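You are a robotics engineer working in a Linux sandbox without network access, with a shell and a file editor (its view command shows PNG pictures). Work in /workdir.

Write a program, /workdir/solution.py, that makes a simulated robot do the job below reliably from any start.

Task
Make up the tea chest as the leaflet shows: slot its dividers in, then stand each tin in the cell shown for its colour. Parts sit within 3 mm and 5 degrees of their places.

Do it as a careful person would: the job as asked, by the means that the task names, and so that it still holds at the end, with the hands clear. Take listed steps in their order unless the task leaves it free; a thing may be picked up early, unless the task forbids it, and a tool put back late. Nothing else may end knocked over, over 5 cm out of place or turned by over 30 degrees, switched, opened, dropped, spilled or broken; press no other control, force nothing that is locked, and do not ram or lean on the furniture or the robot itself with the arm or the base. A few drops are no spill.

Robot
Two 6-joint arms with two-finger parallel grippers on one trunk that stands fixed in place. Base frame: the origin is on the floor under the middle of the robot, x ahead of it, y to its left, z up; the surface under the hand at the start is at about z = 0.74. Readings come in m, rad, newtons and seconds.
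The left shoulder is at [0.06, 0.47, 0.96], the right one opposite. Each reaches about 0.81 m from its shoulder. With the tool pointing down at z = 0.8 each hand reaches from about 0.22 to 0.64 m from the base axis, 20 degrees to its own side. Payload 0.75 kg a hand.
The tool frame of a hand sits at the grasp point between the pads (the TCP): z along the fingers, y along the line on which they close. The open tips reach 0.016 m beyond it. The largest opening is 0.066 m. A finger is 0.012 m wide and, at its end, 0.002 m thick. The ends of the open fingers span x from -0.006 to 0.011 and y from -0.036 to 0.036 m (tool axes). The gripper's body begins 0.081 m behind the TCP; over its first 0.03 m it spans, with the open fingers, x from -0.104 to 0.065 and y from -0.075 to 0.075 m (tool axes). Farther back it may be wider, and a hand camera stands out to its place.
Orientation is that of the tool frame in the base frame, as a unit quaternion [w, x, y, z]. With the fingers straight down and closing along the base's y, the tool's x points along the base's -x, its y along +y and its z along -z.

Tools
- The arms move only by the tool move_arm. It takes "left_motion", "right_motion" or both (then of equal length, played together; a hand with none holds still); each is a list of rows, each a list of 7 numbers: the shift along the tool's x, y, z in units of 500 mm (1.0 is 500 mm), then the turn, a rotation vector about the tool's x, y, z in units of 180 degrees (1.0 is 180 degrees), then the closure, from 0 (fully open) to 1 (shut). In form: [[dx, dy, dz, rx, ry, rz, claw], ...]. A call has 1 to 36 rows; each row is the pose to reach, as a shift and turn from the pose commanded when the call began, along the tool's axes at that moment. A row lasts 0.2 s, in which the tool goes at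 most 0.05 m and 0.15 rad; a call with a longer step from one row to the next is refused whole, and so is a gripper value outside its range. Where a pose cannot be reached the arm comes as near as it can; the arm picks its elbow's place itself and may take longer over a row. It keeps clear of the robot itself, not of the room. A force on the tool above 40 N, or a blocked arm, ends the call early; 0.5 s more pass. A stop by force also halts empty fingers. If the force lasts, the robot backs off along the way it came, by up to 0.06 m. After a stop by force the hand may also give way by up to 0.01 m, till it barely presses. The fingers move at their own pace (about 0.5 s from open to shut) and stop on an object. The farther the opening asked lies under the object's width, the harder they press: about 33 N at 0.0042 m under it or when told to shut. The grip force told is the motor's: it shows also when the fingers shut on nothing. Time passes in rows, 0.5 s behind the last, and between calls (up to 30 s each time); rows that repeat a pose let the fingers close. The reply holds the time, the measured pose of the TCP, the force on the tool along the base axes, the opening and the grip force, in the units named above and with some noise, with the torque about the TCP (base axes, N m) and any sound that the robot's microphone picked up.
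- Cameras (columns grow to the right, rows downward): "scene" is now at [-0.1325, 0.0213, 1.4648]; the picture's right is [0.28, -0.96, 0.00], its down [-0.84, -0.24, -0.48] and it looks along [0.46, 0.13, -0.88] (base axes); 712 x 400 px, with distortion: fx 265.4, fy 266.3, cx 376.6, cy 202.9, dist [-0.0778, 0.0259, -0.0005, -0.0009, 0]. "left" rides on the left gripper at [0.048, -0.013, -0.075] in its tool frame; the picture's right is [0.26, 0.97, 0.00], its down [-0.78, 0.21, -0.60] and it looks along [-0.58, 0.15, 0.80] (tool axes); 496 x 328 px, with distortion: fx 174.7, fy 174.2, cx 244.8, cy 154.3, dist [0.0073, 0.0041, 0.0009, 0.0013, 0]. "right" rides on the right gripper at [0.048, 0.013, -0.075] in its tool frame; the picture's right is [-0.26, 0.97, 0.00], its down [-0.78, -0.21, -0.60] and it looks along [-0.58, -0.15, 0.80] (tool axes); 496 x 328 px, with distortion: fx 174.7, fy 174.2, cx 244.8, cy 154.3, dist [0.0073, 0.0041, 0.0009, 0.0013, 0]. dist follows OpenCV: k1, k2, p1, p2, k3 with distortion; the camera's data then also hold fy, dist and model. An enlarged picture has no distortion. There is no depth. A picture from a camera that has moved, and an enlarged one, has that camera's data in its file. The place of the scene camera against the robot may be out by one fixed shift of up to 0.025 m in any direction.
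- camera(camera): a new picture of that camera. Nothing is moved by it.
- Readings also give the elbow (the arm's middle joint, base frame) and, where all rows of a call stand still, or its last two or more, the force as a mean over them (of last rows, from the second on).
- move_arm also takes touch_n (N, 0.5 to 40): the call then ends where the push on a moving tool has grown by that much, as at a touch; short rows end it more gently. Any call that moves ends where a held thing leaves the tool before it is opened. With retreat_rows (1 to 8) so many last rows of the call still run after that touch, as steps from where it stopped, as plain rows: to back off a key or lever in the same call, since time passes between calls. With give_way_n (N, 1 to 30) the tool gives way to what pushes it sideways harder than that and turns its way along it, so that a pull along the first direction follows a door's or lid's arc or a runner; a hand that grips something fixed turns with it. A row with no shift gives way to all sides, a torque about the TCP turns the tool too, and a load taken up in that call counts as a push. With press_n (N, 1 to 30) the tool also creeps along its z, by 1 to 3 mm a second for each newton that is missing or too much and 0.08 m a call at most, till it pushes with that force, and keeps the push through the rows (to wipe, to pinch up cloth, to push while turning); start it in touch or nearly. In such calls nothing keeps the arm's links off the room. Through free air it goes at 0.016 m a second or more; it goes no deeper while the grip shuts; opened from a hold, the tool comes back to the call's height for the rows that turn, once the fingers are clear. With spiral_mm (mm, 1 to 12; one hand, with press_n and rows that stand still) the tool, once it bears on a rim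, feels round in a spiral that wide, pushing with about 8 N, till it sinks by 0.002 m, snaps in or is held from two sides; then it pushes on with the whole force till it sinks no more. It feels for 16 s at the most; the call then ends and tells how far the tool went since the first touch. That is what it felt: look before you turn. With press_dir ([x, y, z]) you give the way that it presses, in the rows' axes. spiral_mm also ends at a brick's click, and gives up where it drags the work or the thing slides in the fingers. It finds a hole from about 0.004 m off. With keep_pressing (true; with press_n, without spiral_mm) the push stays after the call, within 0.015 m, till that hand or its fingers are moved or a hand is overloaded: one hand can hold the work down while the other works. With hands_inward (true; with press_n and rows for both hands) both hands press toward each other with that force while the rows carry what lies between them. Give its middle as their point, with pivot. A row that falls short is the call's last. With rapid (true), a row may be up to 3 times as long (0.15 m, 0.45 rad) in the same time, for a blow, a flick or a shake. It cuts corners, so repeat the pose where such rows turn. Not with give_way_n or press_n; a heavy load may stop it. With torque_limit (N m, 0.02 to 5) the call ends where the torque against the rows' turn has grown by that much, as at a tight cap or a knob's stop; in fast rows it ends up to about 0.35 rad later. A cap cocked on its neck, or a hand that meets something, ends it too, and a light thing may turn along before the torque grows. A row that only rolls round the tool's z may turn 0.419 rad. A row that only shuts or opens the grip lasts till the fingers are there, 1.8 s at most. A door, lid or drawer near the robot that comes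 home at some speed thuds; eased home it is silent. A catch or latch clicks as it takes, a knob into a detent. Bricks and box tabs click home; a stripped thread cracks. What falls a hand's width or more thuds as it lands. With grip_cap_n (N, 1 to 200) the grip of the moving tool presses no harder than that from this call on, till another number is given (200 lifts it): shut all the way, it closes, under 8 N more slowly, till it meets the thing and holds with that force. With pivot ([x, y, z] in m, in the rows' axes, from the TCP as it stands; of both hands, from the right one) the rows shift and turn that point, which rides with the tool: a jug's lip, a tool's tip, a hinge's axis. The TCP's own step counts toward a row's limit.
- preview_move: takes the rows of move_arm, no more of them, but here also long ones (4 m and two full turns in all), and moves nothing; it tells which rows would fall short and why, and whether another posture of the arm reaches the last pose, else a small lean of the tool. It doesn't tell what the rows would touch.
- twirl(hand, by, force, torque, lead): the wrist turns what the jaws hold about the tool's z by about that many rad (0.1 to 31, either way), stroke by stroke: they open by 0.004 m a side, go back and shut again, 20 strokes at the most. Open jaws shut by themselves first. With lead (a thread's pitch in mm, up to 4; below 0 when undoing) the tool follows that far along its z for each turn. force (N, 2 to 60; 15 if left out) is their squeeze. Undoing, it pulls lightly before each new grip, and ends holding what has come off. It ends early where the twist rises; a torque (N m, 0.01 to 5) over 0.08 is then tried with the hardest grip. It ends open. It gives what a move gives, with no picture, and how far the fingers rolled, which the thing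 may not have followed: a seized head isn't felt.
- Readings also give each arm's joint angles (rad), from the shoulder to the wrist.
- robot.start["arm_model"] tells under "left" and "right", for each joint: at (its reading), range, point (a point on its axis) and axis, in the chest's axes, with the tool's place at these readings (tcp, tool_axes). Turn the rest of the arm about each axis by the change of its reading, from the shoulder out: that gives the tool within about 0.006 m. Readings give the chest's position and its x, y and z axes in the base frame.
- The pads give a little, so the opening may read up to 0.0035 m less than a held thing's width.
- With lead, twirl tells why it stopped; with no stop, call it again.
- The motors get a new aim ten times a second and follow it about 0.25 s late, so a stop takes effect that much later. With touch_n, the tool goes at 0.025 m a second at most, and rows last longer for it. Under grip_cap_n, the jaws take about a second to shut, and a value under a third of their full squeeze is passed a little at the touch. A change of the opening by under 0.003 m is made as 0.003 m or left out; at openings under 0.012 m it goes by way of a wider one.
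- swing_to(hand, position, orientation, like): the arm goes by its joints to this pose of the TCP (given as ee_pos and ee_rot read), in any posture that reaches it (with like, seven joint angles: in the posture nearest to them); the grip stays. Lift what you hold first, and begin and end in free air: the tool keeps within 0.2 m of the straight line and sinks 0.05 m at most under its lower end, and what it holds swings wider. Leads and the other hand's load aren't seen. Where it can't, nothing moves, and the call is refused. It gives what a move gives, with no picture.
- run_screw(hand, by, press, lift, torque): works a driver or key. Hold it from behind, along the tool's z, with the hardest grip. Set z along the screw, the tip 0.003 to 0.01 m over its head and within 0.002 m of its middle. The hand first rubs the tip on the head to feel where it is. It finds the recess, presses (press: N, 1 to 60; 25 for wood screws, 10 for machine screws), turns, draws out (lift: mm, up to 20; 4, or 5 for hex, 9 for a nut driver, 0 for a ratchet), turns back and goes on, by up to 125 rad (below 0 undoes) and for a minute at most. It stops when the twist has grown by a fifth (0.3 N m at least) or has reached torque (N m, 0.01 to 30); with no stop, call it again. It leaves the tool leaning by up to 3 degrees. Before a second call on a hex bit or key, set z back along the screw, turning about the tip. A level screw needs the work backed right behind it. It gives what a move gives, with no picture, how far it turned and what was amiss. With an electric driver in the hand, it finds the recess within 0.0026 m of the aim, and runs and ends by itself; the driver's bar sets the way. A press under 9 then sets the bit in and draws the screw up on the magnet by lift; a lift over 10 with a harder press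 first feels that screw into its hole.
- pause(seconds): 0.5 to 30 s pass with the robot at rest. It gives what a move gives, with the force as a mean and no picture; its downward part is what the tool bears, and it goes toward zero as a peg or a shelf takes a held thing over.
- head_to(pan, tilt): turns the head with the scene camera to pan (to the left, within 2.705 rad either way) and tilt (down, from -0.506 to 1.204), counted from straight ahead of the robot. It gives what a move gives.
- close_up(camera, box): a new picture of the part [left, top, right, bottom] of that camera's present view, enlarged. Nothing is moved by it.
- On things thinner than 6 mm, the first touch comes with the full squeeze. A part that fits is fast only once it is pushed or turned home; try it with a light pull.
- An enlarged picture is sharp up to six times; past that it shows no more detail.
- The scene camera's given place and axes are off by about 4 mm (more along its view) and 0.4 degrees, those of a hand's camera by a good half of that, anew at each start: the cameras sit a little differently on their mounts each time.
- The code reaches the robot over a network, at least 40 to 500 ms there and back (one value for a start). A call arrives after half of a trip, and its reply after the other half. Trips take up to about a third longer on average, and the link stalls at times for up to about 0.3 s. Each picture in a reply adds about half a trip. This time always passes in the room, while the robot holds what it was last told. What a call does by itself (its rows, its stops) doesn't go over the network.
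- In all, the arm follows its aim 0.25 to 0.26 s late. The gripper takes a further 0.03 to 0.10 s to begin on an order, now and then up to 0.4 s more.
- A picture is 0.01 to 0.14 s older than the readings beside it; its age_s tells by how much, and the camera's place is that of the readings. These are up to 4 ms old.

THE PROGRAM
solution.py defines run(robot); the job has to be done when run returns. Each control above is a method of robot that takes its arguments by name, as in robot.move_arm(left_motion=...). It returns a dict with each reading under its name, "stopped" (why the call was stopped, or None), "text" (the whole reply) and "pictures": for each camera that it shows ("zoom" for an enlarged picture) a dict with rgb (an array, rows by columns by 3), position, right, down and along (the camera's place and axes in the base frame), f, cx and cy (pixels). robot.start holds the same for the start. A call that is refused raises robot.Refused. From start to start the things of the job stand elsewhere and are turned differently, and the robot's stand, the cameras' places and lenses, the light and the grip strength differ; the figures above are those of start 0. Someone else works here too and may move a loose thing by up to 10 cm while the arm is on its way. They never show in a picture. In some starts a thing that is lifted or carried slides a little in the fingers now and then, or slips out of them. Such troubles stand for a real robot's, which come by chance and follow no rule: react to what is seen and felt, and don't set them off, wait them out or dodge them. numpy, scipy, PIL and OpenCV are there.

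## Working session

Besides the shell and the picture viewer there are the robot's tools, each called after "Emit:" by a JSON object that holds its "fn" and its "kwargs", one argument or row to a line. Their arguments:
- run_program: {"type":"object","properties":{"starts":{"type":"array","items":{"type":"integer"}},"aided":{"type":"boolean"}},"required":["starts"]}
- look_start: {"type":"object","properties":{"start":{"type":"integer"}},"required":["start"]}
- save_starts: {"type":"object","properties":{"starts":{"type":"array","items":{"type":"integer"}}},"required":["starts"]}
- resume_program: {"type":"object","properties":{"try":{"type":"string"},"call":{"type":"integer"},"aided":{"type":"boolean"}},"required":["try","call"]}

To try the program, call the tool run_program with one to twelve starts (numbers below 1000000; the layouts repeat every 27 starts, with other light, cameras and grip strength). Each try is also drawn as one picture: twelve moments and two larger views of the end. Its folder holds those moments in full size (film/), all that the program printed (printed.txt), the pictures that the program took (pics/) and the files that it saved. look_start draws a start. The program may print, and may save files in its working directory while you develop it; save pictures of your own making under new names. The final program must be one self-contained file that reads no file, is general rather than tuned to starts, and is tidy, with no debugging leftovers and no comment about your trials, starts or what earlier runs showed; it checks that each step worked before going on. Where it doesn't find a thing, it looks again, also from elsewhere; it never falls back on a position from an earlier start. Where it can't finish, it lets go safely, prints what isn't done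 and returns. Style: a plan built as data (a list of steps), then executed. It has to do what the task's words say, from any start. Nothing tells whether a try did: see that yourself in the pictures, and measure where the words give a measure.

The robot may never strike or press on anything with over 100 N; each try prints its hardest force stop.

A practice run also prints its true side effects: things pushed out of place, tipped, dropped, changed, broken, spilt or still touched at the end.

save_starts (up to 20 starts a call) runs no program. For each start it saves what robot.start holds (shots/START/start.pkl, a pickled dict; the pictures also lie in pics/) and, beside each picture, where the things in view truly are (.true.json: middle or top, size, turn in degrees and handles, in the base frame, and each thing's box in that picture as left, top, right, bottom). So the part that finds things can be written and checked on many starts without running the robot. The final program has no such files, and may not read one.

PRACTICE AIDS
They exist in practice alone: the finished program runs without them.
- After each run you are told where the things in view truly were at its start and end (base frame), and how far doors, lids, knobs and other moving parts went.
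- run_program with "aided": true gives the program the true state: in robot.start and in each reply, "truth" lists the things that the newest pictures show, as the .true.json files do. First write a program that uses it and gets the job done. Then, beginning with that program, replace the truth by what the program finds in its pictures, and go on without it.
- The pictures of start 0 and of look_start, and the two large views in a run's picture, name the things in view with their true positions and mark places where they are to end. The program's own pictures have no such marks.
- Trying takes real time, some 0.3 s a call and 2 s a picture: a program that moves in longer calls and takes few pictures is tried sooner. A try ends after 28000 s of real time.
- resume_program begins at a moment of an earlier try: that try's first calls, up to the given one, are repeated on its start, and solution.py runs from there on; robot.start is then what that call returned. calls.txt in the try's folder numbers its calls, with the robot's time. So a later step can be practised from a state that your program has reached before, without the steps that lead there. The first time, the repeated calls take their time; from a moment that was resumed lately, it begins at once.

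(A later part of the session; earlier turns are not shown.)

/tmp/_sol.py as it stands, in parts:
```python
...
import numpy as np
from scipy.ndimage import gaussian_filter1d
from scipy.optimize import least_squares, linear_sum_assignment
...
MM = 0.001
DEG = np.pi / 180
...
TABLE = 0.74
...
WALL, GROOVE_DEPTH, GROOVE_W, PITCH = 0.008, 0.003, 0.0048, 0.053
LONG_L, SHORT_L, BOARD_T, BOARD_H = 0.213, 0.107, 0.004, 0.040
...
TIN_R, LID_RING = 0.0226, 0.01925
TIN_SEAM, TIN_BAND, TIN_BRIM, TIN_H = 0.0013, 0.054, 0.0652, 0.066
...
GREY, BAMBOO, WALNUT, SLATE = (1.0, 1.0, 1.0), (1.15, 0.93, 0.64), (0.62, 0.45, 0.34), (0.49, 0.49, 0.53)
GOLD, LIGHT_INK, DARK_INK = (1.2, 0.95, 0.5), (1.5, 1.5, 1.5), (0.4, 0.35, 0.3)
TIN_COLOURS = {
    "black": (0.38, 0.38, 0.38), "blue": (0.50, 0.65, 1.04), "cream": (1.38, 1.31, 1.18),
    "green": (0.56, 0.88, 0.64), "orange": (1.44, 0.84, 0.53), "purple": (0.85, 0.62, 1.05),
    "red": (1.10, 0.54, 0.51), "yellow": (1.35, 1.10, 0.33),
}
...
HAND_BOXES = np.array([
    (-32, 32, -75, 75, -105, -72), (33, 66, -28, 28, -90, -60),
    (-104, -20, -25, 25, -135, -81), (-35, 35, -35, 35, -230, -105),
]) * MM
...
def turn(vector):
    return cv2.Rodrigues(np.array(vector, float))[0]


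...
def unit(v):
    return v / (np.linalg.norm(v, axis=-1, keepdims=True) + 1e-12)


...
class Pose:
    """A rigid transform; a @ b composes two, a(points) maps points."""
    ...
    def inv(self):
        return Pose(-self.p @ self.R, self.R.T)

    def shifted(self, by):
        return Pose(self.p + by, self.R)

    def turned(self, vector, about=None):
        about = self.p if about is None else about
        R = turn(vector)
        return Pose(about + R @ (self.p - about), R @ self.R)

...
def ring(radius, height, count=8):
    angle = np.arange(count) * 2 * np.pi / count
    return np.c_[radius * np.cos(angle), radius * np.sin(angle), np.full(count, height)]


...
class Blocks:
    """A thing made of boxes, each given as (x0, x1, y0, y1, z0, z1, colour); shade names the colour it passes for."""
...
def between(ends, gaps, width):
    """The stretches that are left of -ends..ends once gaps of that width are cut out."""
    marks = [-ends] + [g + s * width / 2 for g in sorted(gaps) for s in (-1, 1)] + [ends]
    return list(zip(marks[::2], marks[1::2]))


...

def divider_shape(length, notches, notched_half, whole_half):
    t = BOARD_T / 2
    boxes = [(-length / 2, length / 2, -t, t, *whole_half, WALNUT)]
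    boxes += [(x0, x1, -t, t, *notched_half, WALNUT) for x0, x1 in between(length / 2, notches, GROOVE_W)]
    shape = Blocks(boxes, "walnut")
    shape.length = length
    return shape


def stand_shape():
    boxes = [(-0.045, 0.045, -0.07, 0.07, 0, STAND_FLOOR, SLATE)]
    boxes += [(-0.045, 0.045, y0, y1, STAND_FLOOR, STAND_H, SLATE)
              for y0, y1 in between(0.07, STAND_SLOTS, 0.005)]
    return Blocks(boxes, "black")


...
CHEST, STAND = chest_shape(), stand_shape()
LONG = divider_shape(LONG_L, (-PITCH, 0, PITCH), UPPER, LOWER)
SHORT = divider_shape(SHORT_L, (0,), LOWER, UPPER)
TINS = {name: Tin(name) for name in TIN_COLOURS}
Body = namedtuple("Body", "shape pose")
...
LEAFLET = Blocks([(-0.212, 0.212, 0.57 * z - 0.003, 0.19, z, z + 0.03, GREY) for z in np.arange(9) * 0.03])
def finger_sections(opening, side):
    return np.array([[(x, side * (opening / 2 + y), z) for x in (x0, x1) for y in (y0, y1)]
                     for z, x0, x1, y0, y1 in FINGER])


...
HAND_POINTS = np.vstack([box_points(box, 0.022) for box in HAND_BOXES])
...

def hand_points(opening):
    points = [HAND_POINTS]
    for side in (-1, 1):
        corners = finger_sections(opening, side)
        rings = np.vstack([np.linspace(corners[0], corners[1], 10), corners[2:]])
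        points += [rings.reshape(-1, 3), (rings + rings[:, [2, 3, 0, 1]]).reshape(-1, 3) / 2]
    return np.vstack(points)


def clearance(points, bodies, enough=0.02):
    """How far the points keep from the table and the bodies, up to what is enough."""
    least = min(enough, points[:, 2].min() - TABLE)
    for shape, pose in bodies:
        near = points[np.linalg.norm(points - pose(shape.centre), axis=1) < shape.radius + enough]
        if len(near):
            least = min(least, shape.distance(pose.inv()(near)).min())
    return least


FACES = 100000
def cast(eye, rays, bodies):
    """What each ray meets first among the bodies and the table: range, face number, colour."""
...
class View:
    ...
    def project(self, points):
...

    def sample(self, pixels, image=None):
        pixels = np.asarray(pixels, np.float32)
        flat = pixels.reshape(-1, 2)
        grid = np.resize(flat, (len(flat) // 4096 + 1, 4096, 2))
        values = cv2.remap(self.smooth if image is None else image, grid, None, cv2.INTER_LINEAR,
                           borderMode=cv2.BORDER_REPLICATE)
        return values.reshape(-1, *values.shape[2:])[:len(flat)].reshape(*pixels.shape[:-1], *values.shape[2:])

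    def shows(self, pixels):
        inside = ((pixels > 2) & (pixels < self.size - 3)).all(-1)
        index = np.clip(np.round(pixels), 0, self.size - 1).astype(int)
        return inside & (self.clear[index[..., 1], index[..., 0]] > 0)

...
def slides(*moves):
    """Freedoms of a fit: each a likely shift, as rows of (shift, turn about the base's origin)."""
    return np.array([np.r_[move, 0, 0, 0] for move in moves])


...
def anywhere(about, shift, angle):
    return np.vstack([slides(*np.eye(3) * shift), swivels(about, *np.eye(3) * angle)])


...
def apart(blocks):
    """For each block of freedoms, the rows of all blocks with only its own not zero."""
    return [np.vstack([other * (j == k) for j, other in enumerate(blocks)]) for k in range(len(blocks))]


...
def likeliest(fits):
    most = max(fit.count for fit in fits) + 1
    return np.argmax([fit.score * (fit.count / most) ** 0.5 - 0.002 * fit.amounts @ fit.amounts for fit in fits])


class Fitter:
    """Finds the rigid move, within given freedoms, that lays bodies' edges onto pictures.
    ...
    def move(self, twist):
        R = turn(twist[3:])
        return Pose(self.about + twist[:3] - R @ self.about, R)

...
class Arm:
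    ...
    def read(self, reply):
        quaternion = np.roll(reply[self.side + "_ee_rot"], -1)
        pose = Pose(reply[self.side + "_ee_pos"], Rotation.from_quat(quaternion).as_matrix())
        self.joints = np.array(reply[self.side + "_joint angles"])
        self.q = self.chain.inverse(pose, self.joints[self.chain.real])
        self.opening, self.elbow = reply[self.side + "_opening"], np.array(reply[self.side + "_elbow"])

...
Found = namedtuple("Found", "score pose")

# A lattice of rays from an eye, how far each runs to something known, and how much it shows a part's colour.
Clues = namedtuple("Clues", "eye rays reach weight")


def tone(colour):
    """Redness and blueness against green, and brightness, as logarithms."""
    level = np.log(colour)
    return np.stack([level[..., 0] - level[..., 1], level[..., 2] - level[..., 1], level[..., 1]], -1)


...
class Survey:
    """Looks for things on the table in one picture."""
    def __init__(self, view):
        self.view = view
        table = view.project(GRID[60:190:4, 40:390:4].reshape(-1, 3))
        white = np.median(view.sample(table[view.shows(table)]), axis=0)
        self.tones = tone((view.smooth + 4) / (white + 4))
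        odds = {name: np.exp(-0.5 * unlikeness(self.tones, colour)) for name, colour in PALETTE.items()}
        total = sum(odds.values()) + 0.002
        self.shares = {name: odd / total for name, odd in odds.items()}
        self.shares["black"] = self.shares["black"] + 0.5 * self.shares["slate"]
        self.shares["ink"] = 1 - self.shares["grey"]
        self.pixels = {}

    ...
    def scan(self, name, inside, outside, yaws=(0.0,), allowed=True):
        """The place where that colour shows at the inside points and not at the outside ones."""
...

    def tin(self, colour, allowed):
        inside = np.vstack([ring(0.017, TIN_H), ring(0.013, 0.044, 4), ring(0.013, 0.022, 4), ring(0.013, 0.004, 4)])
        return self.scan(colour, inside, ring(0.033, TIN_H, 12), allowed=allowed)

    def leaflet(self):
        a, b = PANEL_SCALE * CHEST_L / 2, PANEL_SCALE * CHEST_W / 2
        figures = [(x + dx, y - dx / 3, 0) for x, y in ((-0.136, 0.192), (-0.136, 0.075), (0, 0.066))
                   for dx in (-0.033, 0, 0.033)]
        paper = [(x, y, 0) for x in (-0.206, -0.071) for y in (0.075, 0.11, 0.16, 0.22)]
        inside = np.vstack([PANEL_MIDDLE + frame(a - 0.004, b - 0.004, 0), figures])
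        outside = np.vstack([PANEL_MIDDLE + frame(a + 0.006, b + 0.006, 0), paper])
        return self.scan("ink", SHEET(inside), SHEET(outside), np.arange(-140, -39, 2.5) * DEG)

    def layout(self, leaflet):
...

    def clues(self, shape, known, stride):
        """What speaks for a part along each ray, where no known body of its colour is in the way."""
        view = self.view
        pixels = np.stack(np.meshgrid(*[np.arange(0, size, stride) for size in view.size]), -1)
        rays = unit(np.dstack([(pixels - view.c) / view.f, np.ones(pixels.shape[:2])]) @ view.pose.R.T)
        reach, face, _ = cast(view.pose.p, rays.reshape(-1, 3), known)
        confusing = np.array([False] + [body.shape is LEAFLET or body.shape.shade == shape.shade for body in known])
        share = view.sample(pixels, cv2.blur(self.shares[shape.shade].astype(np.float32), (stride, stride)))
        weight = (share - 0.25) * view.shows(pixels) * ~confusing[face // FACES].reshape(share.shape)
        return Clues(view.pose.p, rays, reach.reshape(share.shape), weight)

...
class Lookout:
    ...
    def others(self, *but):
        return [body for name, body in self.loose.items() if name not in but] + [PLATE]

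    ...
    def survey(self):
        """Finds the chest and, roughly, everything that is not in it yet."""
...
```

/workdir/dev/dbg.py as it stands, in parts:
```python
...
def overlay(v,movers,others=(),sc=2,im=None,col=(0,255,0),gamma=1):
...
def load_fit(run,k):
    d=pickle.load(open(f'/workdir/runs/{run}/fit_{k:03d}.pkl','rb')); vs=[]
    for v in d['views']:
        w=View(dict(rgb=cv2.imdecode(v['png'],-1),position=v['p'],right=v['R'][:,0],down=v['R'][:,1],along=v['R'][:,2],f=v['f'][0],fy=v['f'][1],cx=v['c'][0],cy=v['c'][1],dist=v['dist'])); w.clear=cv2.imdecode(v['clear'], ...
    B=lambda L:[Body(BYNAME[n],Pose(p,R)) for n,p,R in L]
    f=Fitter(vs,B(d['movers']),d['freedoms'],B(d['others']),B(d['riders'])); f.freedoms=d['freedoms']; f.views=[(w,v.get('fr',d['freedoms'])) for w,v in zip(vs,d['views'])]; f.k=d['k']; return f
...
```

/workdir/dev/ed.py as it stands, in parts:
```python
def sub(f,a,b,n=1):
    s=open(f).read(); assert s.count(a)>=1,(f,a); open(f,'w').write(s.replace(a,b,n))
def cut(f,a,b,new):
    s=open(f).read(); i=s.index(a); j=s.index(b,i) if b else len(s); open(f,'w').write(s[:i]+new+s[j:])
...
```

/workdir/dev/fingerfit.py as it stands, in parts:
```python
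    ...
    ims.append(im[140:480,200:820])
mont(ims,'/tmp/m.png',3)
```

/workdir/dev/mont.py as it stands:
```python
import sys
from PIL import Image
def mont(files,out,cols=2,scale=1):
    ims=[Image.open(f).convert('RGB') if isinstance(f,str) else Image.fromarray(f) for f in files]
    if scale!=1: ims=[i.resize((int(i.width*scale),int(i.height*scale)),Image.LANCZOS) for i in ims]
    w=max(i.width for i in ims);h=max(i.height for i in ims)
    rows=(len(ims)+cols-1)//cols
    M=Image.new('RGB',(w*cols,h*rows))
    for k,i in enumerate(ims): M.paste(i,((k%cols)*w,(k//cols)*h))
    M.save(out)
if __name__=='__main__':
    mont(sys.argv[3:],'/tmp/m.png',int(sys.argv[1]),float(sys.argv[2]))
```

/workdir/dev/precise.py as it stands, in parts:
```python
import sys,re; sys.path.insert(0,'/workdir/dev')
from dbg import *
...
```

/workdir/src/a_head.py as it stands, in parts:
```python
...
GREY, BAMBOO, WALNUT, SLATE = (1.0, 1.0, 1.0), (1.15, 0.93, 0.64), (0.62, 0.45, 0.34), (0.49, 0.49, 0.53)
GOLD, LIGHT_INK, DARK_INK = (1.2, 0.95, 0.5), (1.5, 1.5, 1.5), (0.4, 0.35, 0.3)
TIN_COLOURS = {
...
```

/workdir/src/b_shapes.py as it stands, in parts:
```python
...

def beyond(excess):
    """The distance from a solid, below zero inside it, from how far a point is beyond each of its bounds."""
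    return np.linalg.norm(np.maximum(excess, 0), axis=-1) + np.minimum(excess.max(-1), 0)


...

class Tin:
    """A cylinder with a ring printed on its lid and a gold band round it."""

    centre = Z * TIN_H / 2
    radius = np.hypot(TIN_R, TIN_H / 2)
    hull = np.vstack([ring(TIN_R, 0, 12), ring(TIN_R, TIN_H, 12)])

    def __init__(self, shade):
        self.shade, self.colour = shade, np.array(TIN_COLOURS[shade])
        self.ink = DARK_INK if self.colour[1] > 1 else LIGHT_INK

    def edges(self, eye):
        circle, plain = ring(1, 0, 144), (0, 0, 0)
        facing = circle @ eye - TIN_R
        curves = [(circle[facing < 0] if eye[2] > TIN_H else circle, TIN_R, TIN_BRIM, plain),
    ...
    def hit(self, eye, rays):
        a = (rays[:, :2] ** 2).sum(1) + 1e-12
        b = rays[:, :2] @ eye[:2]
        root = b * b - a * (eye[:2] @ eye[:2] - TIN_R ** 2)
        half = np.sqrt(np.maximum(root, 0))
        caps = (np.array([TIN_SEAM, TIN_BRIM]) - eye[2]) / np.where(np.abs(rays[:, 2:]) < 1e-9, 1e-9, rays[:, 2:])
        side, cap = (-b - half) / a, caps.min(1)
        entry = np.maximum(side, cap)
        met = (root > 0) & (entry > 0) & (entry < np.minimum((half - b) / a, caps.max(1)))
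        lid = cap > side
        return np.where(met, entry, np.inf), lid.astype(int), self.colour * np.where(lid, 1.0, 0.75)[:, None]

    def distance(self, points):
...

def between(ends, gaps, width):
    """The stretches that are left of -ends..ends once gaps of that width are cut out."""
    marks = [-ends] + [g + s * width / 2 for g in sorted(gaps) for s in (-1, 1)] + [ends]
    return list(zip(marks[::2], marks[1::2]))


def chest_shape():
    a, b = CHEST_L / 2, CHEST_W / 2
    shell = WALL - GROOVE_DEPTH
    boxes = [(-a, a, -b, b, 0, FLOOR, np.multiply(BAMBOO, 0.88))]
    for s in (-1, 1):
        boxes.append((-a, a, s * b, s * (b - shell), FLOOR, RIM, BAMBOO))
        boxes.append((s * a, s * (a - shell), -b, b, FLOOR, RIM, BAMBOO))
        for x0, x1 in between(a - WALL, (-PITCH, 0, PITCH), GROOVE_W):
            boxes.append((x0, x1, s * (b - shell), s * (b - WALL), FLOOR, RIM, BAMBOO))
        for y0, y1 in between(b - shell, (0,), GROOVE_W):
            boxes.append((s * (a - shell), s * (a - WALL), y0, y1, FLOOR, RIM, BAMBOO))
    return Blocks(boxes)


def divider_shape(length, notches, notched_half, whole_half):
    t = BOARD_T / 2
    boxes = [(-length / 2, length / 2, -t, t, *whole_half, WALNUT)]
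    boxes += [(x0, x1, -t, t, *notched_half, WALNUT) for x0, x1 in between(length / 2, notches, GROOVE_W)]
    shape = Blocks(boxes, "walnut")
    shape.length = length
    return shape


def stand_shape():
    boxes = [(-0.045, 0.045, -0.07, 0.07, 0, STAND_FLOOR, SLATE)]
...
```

```bash
cd /workdir; cp -r src dev/src_027; cat dev/ed.py; cat > /tmp/e1.py <<'E'
import sys; sys.path.insert(0,'/workdir/dev')
from ed import *
sub(A,'''GOLD, LIGHT_INK, DARK_INK = (1.2, 0.95, 0.5), (1.5, 1.5, 1.5), (0.4, 0.35, 0.3)''',
'''GOLD, SILVER, LIGHT_INK, DARK_INK = (1.2, 0.95, 0.5), (1.1, 1.1, 1.15), (1.5, 1.5, 1.5), (0.4, 0.35, 0.3)''')
sub(B,'''def beyond(excess):''','''def pointings(step, lowest, highest):
    """Turns that take x to directions spread evenly between two elevations."""
    return [turn(Z * heading) @ turn(-Y * rise) for rise in np.arange(lowest, highest + 1e-6, step)
            for heading in np.linspace(0, 2 * np.pi, int(2 * np.pi * np.cos(rise) / step) + 1, endpoint=False)]


def beyond(excess):''')
sub(B,'''class Tin:
    """A cylinder with a ring printed on its lid and a gold band round it."""

    centre = Z * TIN_H / 2
    radius = np.hypot(TIN_R, TIN_H / 2)
    hull = np.vstack([ring(TIN_R, 0, 12), ring(TIN_R, TIN_H, 12)])
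''','''def between(ends, gaps, width):
    """The stretches that are left of -ends..ends once gaps of that width are cut out."""
    marks = [-ends] + [g + s * width / 2 for g in sorted(gaps) for s in (-1, 1)] + [ends]
    return list(zip(marks[::2], marks[1::2]))


class Divider(Blocks):
    """A notched board. Its skin is points with their normals; its attitudes are the ways that it may come to lie."""

    def __init__(self, length, notches, notched_half, whole_half):
        self.length, self.notches, t = length, notches, BOARD_T / 2
        boxes = [(-length / 2, length / 2, -t, t, *whole_half, WALNUT)]
        boxes += [(x0, x1, -t, t, *notched_half, WALNUT) for x0, x1 in between(length / 2, notches, GROOVE_W)]
        super().__init__(boxes, "walnut")
        self.skin = np.array([[(x * length, side * t, z * BOARD_H), side * Y]
                              for x in np.linspace(-0.45, 0.45, 12) for z in (0.15, 0.5, 0.85) for side in (-1, 1)])
        self.attitudes = [R @ turn(X * roll) for R in pointings(0.014 / length, 0, np.arcsin(0.1 / length))
                          for roll in np.arange(8) * np.pi / 8]


class Tin:
    """A cylinder with a bare base, a ring printed on its lid and a gold band round it."""

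    centre = Z * TIN_H / 2
    radius = np.hypot(TIN_R, TIN_H / 2)
    hull = np.vstack([ring(TIN_R, 0, 24), ring(TIN_R, TIN_H, 24)])
    skin = np.array([[out * TIN_R + Z * z, out] for out in ring(1, 0, 12) for z in np.linspace(0.007, 0.06, 5)]
                    + [[point, Z] for point in ring(0.015, TIN_H, 10)])
    attitudes = [R @ turn(Y * np.pi / 2) for R in pointings(10 * DEG, -np.pi / 2, np.pi / 2)]
''')
sub(B,'''        lid = cap > side
        return np.where(met, entry, np.inf), lid.astype(int), self.colour * np.where(lid, 1.0, 0.75)[:, None]
''','''        end = (cap > side).astype(int)
        colours = np.array([0.75 * self.colour, self.colour if eye[2] > TIN_SEAM else SILVER])
        return np.where(met, entry, np.inf), end, colours[end]
''')
cut(B,'''def between(ends, gaps, width):
    """The stretches that are left of -ends..ends once gaps of that width are cut out."""
    marks = [-ends] + [g + s * width / 2 for g in sorted(gaps) for s in (-1, 1)] + [ends]
    return list(zip(marks[::2], marks[1::2]))


def chest_shape''','():','def chest_shape')
E
sed -n 1,30p dev/ed.py
```

```text
def sub(f,a,b,n=1):
    s=open(f).read(); assert s.count(a)>=1,(f,a); open(f,'w').write(s.replace(a,b,n))
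def cut(f,a,b,new):
    s=open(f).read(); i=s.index(a); j=s.index(b,i) if b else len(s); open(f,'w').write(s[:i]+new+s[j:])
A,B,C,D,E,P,G,H,I=['/workdir/src/'+n+'.py' for n in 'a_head b_shapes c_vision d_arm e_survey f_plan g_lookout h_job i_steps'.split()]
def sub(f,a,b,n=1):
    s=open(f).read(); assert s.count(a)>=1,(f,a); open(f,'w').write(s.replace(a,b,n))
def cut(f,a,b,new):
    s=open(f).read(); i=s.index(a); j=s.index(b,i) if b else len(s); open(f,'w').write(s[:i]+new+s[j:])
A,B,C,D,E,P,G,H,I=['/workdir/src/'+n+'.py' for n in 'a_head b_shapes c_vision d_arm e_survey f_plan g_lookout h_job i_steps'.split()]
```

```bash
cd /workdir; cat >> /tmp/e1.py <<'E'
cut(B,'def divider_shape','def stand_shape','')
sub(B,'LONG = divider_shape(','LONG = Divider(')
sub(B,'SHORT = divider_shape(','SHORT = Divider(')
cut(B,'def hand_points','def clearance','''def finger_rings(opening, side, count):
    corners = finger_sections(opening, side)
    return np.vstack([np.linspace(corners[0], corners[1], count), corners[2:]])


def hand_points(opening):
    rings = np.vstack([finger_rings(opening, side, 10) for side in (-1, 1)])
    return np.vstack([HAND_POINTS, *rings, *(rings + rings[:, [2, 3, 0, 1]]) / 2])


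def hand_shape(opening):
    boxes = list(HAND_BOXES)
    for side in (-1, 1):
        rings = finger_rings(opening, side, 6)
        boxes += [np.c_[both.min(0), both.max(0)].ravel() for both in np.hstack([rings[:-1], rings[1:]])]
    return Blocks([(*box, TIN_COLOURS["black"]) for box in boxes], "black")


''')

# ---- survey
cut(E,'\n# A lattice of rays from an eye','\n\ndef tone','')
sub(E,'''        white = np.median(view.sample(table[view.shows(table)]), axis=0)
''','''        seen = view.shows(table)
        white = np.median(view.sample(table[seen]) if seen.any() else view.smooth.reshape(-1, 3), axis=0)
''')
sub(E,'''    def tin(self, colour, allowed):
        inside = np.vstack([ring(0.017, TIN_H), ring(0.013, 0.044, 4), ring(0.013, 0.022, 4), ring(0.013, 0.004, 4)])
        return self.scan(colour, inside, ring(0.033, TIN_H, 12), allowed=allowed)
''','''    def tin(self, colour, allowed):
        inside = np.vstack([ring(0.017, TIN_H), ring(0.013, 0.044, 4), ring(0.013, 0.022, 4), ring(0.013, 0.004, 4)])
        return self.scan(colour, inside, ring(0.033, TIN_H, 12), allowed=allowed)

    @cached_property
    def edges(self):
        """For each of eight directions, how clearly an edge across it shows at or beside each pixel."""
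        down, right = np.gradient(self.view.smooth, axis=(0, 1))
        slopes = np.array([np.linalg.norm(np.cos(angle) * right + np.sin(angle) * down, axis=2)
                           for angle in np.arange(8) * np.pi / 8])
        contrast = np.maximum(slopes - np.roll(slopes, 4, 0), 0) / (self.view.smooth.mean(2) + 40)
        return gaussian_filter(contrast ** 2 / (contrast ** 2 + 0.04 ** 2), (0, 1.2, 1.2)) * self.view.clear
''')
cut(E,'    def clues(self','', '''

class Tracker:
    """Looks for one part in one picture, by its outline and its colour."""

    MARGIN = 200

    def __init__(self, survey, shape, known=()):
        """The colour counts only where no known body that passes for it is seen."""
        self.view, self.shape = survey.view, shape
        pixels = np.stack(np.meshgrid(*[np.arange(1, size, 3) for size in self.view.size]), -1)
        face = cast(self.view.pose.p, self.view.rays(pixels).reshape(-1, 3), known)[1].reshape(pixels.shape[:2])
        telling = np.array([1] + [body.shape is not LEAFLET and body.shape.shade != shape.shade for body in known])
        telling = cv2.resize(telling[face // FACES].astype(np.float32), tuple(self.view.size))
        self.colour = cv2.blur(survey.shares[shape.shade].astype(np.float32), (3, 3)) * telling * self.view.clear
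        self.layers = np.pad(np.array([*survey.edges, self.colour], np.float32), [(0, 0)] + [(self.MARGIN,) * 2] * 2)

    def patches(self):
        """Points over the table where the biggest patches of the part's colour are."""
        view, eye = self.view, self.view.pose.p
        rays = view.rays(np.stack(np.meshgrid(*[np.arange(size) for size in view.size]), -1))
        points = eye + rays * ((TABLE + 0.04 - eye[2]) / np.minimum(rays[..., 2:], -0.1))
        colour = self.colour * (points[..., 0] > 0.1) * (points[..., 0] < 0.8) * (np.abs(points[..., 1]) < 0.7)
        mass = cv2.GaussianBlur(colour, (0, 0), 0.008 * view.f[0] / (eye[2] - TABLE))
        for _ in range(3):
            index = np.unravel_index(mass.argmax(), mass.shape)
            if mass[index] < 0.2:
                return
            point = points[index]
            for _ in range(4):
                near = np.linalg.norm(points - point, axis=2) < self.shape.radius + 0.01
                point = np.average(points[near], axis=0, weights=colour[near] ** 2 + 1e-6)
            mass[near], mass[index] = 0, 0
            yield point

    def sweep(self, pose, reach):
        """How well the picture shows the part within reach of a pose, and the pose shifted across the view to there."""
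        view, eye, centre = self.view, self.view.pose.p, pose(self.shape.centre)
        scale = view.f[0] / max(view.pose.inv()(centre)[2], 0.05)
        corners = cv2.convexHull(view.project(pose(self.shape.hull)).astype(np.float32))[:, 0]
        sides = np.roll(corners, -1, 0) - corners
        run = np.r_[0, np.cumsum(np.linalg.norm(sides, axis=1))]
        side, share = np.divmod(np.interp(np.arange(48) / 48 * run[-1], run, np.arange(len(run))), 1)
        side = side.astype(int)
        rim, out = corners[side] + share[:, None] * sides[side], unit(sides[side][:, ::-1] * [1, -1])
        area = np.maximum(self.shape.skin[:, 1] @ pose.R.T @ unit(eye - centre), 0)
        probes = np.vstack([rim, rim + out * (1.5 + 0.003 * scale), view.project(pose(self.shape.skin[area > 0, 0]))])
        layer = np.r_[np.round(np.arctan2(out[:, 1], out[:, 0]) * 8 / np.pi) % 8, np.full(len(probes) - 48, 8)].astype(int)
        weights = np.r_[np.full(48, 1 / 48), np.full(48, -0.6 / 48), 0.6 * area[area > 0] / (area.sum() + 0.1)]
        half, stride = int(min(reach * scale, self.MARGIN / 2)) + 1, int(scale * 0.001) + 1
        windows = sliding_window_view(self.layers, (2 * half + 1,) * 2, axis=(1, 2))[..., ::stride, ::stride]
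        column, row = np.clip(np.round(probes) + self.MARGIN - half, 0, np.array(windows.shape[2:0:-1]) - 1).astype(int).T
        total = np.tensordot(weights.astype(np.float32), windows[layer, row, column], 1)
        down, right = np.array(np.unravel_index(total.argmax(), total.shape)) * stride - half
        return Found(total.max(), pose.shifted(view.pose.R @ [right, down, 0] / scale))

    def lowered(self, pose, height):
        """The pose slid along the line of sight till the part's lowest point is that high over the table."""
        ray = pose(self.shape.centre) - self.view.pose.p
        return pose.shifted(ray / ray[2] * (TABLE + height - pose(self.shape.hull)[:, 2].min()))


def distinct(shape, finds, count):
    """The best few of the finds whose poses differ."""
    chosen = []
    for _, pose in sorted(finds, key=lambda find: -find.score):
        hull = cKDTree(pose(shape.hull))
        if all(hull.query(other(shape.hull))[0].max() > 0.009 for other in chosen):
            chosen.append(pose)
        if len(chosen) == count:
            break
    return chosen


def likely_poses(trackers, point):
    """Poses of a part near a point: its attitude is searched for in the first picture, its height in the others."""
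    first, shape = trackers[0], trackers[0].shape
    finds = [first.sweep(Pose(point - R @ shape.centre, R), 0.04) for R in shape.attitudes]
    poses = [first.lowered(pose, height) for pose in distinct(shape, finds, 16) for height in np.arange(20) * 0.004]
    return distinct(shape, [Found(sum(tracker.sweep(pose, 0.002).score for tracker in trackers), pose) for pose in poses], 5)
''')
s=open(E).read().replace('\n\n\n\nclass Tracker','\n\n\nclass Tracker'); open(E,'w').write(s)
sub(A,'from scipy.ndimage import gaussian_filter1d','from numpy.lib.stride_tricks import sliding_window_view\nfrom scipy.ndimage import gaussian_filter, gaussian_filter1d')
sub(C,'''    def sample(self, pixels, image=None):''','''    def rays(self, pixels):
        """The lines of sight through these pixels, leaving the lens's distortion aside."""
        return unit(np.dstack([(pixels - self.c) / self.f, np.ones(pixels.shape[:2])]) @ self.pose.R.T)

    def sample(self, pixels, image=None):''')
E
python /tmp/e1.py; cat > /tmp/a.py <<'E'
exec(open('/workdir/dev/dbg.py').read())
import time
ims=[]
for run,k in (('027_start15',280),('027_start6',157)):
    f=load_fit(run,k); shape=f.movers[0].shape; known=f.others; views=[v for v,_ in f.views]
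    t=time.time()
    tr=[Tracker(Survey(v),shape,known) for v in views]; t1=time.time()
    pts=list(tr[0].patches()); print(np.array(pts)*1e3)
    poses=likely_poses(tr,pts[0]); print('t',t1-t,time.time()-t1)
    fits=[];P=[]
    for pose in poses:
      for a in (0,np.pi):
        q=pose.turned(pose.R[:,0]*a,pose(shape.centre))
        blocks = [anywhere(q(shape.centre), 0.003, 5 * DEG)] + [slides(*np.eye(3) * 1.5 * MM)] * len(views)
        freedoms, *sways = apart(blocks)
        ft=Fitter(views,[Body(shape,q)],freedoms,known,sways=sways).run(); fits.append(ft); P.append(ft.move@q)
        print([round(float(x.sweep(q,.002).score),2) for x in tr],q(shape.centre)*1e3,q.R[:,2],'->',round(ft.score,2),ft.count,P[-1](shape.centre)*1e3,P[-1].R[:,2])
    b=likeliest(fits)
    ims+=[cv2.resize(overlay(v,[Body(shape,P[b])],known,sc=1),(560,350)) for v in views]
mont(ims,'/tmp/m.png',3,1)
E
python /tmp/a.py
```

```text
[[237.12  57.32 780.  ]
 [405.28 321.73 780.  ]
 [237.3   57.33 780.  ]]
t 0.4829275608062744 0.5200140476226807
[1.02, 0.85, 1.0] [252.78  58.95 773.  ] [ 0.  0. -1.] -> 0.56 222 [255.12  57.52 773.98] [ 0.01  0.   -1.  ]
[0.97, 0.78, 0.88] [252.78  58.95 773.  ] [-0. -0.  1.] -> 0.69 297 [255.04  57.9  774.22] [-0.01  0.    1.  ]
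[0.96, 0.66, 0.85] [248.47  58.31 781.  ] [ 0.  0. -1.] -> 0.55 219 [254.26  57.69 776.18] [ 0.02  0.   -1.  ]
[0.92, 0.6, 0.76] [248.47  58.31 781.  ] [-0. -0.  1.] -> 0.69 297 [254.5   58.05 775.78] [-0.01  0.    1.  ]
[0.93, 0.74, 0.79] [249.36  60.06 776.42] [-0.16  0.08 -0.98] -> 0.45 236 [251.59  58.14 775.83] [-0.13  0.01 -0.99]
[0.87, 0.64, 0.77] [249.36  60.06 776.42] [ 0.16 -0.08  0.98] -> 0.69 295 [254.66  58.07 774.82] [-0.01  0.    1.  ]
[0.78, 0.54, 0.82] [250.85  54.37 776.42] [0.11 0.14 0.98] -> 0.69 298 [254.82  57.56 774.71] [-0.01  0.    1.  ]
[0.82, 0.65, 0.86] [250.85  54.37 776.42] [-0.11 -0.14 -0.98] -> 0.53 220 [255.56  57.19 774.35] [-0.04 -0.   -1.  ]
[0.87, 0.37, 0.71] [245.07  59.41 784.42] [-0.16  0.08 -0.98] -> 0.41 234 [248.1   58.73 780.22] [-0.19  0.01 -0.98]
[0.83, 0.32, 0.7] [245.07  59.41 784.42] [ 0.16 -0.08  0.98] -> 0.69 293 [254.16  58.2  776.39] [-0.01  0.    1.  ]
[[ 381.73  -79.67  780.  ]
 [ 383.55  -80.35  780.  ]
 [ 399.85 -252.19  780.  ]]
t 0.44301915168762207 0.5232601165771484
[0.72, 0.79, 0.78] [396.87 -84.44 762.6 ] [ 0.87 -0.49  0.  ] -> 0.68 257 [401.5  -84.47 760.54] [ 0.85 -0.52 -0.03]
[0.65, 0.75, 0.76] [396.87 -84.44 762.6 ] [-0.87  0.49 -0.  ] -> 0.46 270 [401.8  -84.65 760.56] [-0.86  0.51  0.05]
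[0.7, 0.88, 0.51] [390.09 -86.01 771.99] [ 0.93 -0.34 -0.17] -> 0.67 253 [399.35 -84.48 763.86] [ 0.86 -0.52 -0.04]
[0.67, 0.83, 0.47] [390.09 -86.01 771.99] [-0.93  0.34  0.17] -> 0.34 273 [397.09 -84.02 768.61] [-0.86  0.5   0.07]
[0.66, 0.73, 0.68] [396.57 -83.95 767.99] [-0.85  0.49  0.17] -> 0.45 278 [401.23 -84.58 761.96] [-0.86  0.51  0.06]
[0.74, 0.77, 0.7] [396.57 -83.95 767.99] [ 0.85 -0.49 -0.17] -> 0.67 256 [400.78 -84.38 762.08] [ 0.85 -0.52 -0.04]
[0.71, 0.85, 0.4] [384.33 -84.85 779.99] [ 0.93 -0.34 -0.17] -> 0.5 254 [392.87 -82.84 773.89] [ 0.85 -0.52 -0.05]
[0.68, 0.8, 0.38] [384.33 -84.85 779.99] [-0.93  0.34  0.17] -> 0.32 286 [387.69 -83.13 779.38] [-0.87  0.49  0.09]
[0.74, 0.79, 0.44] [388.23 -82.76 774.6 ] [ 0.87 -0.49  0.  ] -> 0.66 253 [398.96 -84.18 764.79] [ 0.86 -0.52 -0.04]
[0.67, 0.76, 0.44] [388.23 -82.76 774.6 ] [-0.87  0.49 -0.  ] -> 0.34 280 [391.43 -81.75 773.1 ] [-0.86  0.5   0.08]
```

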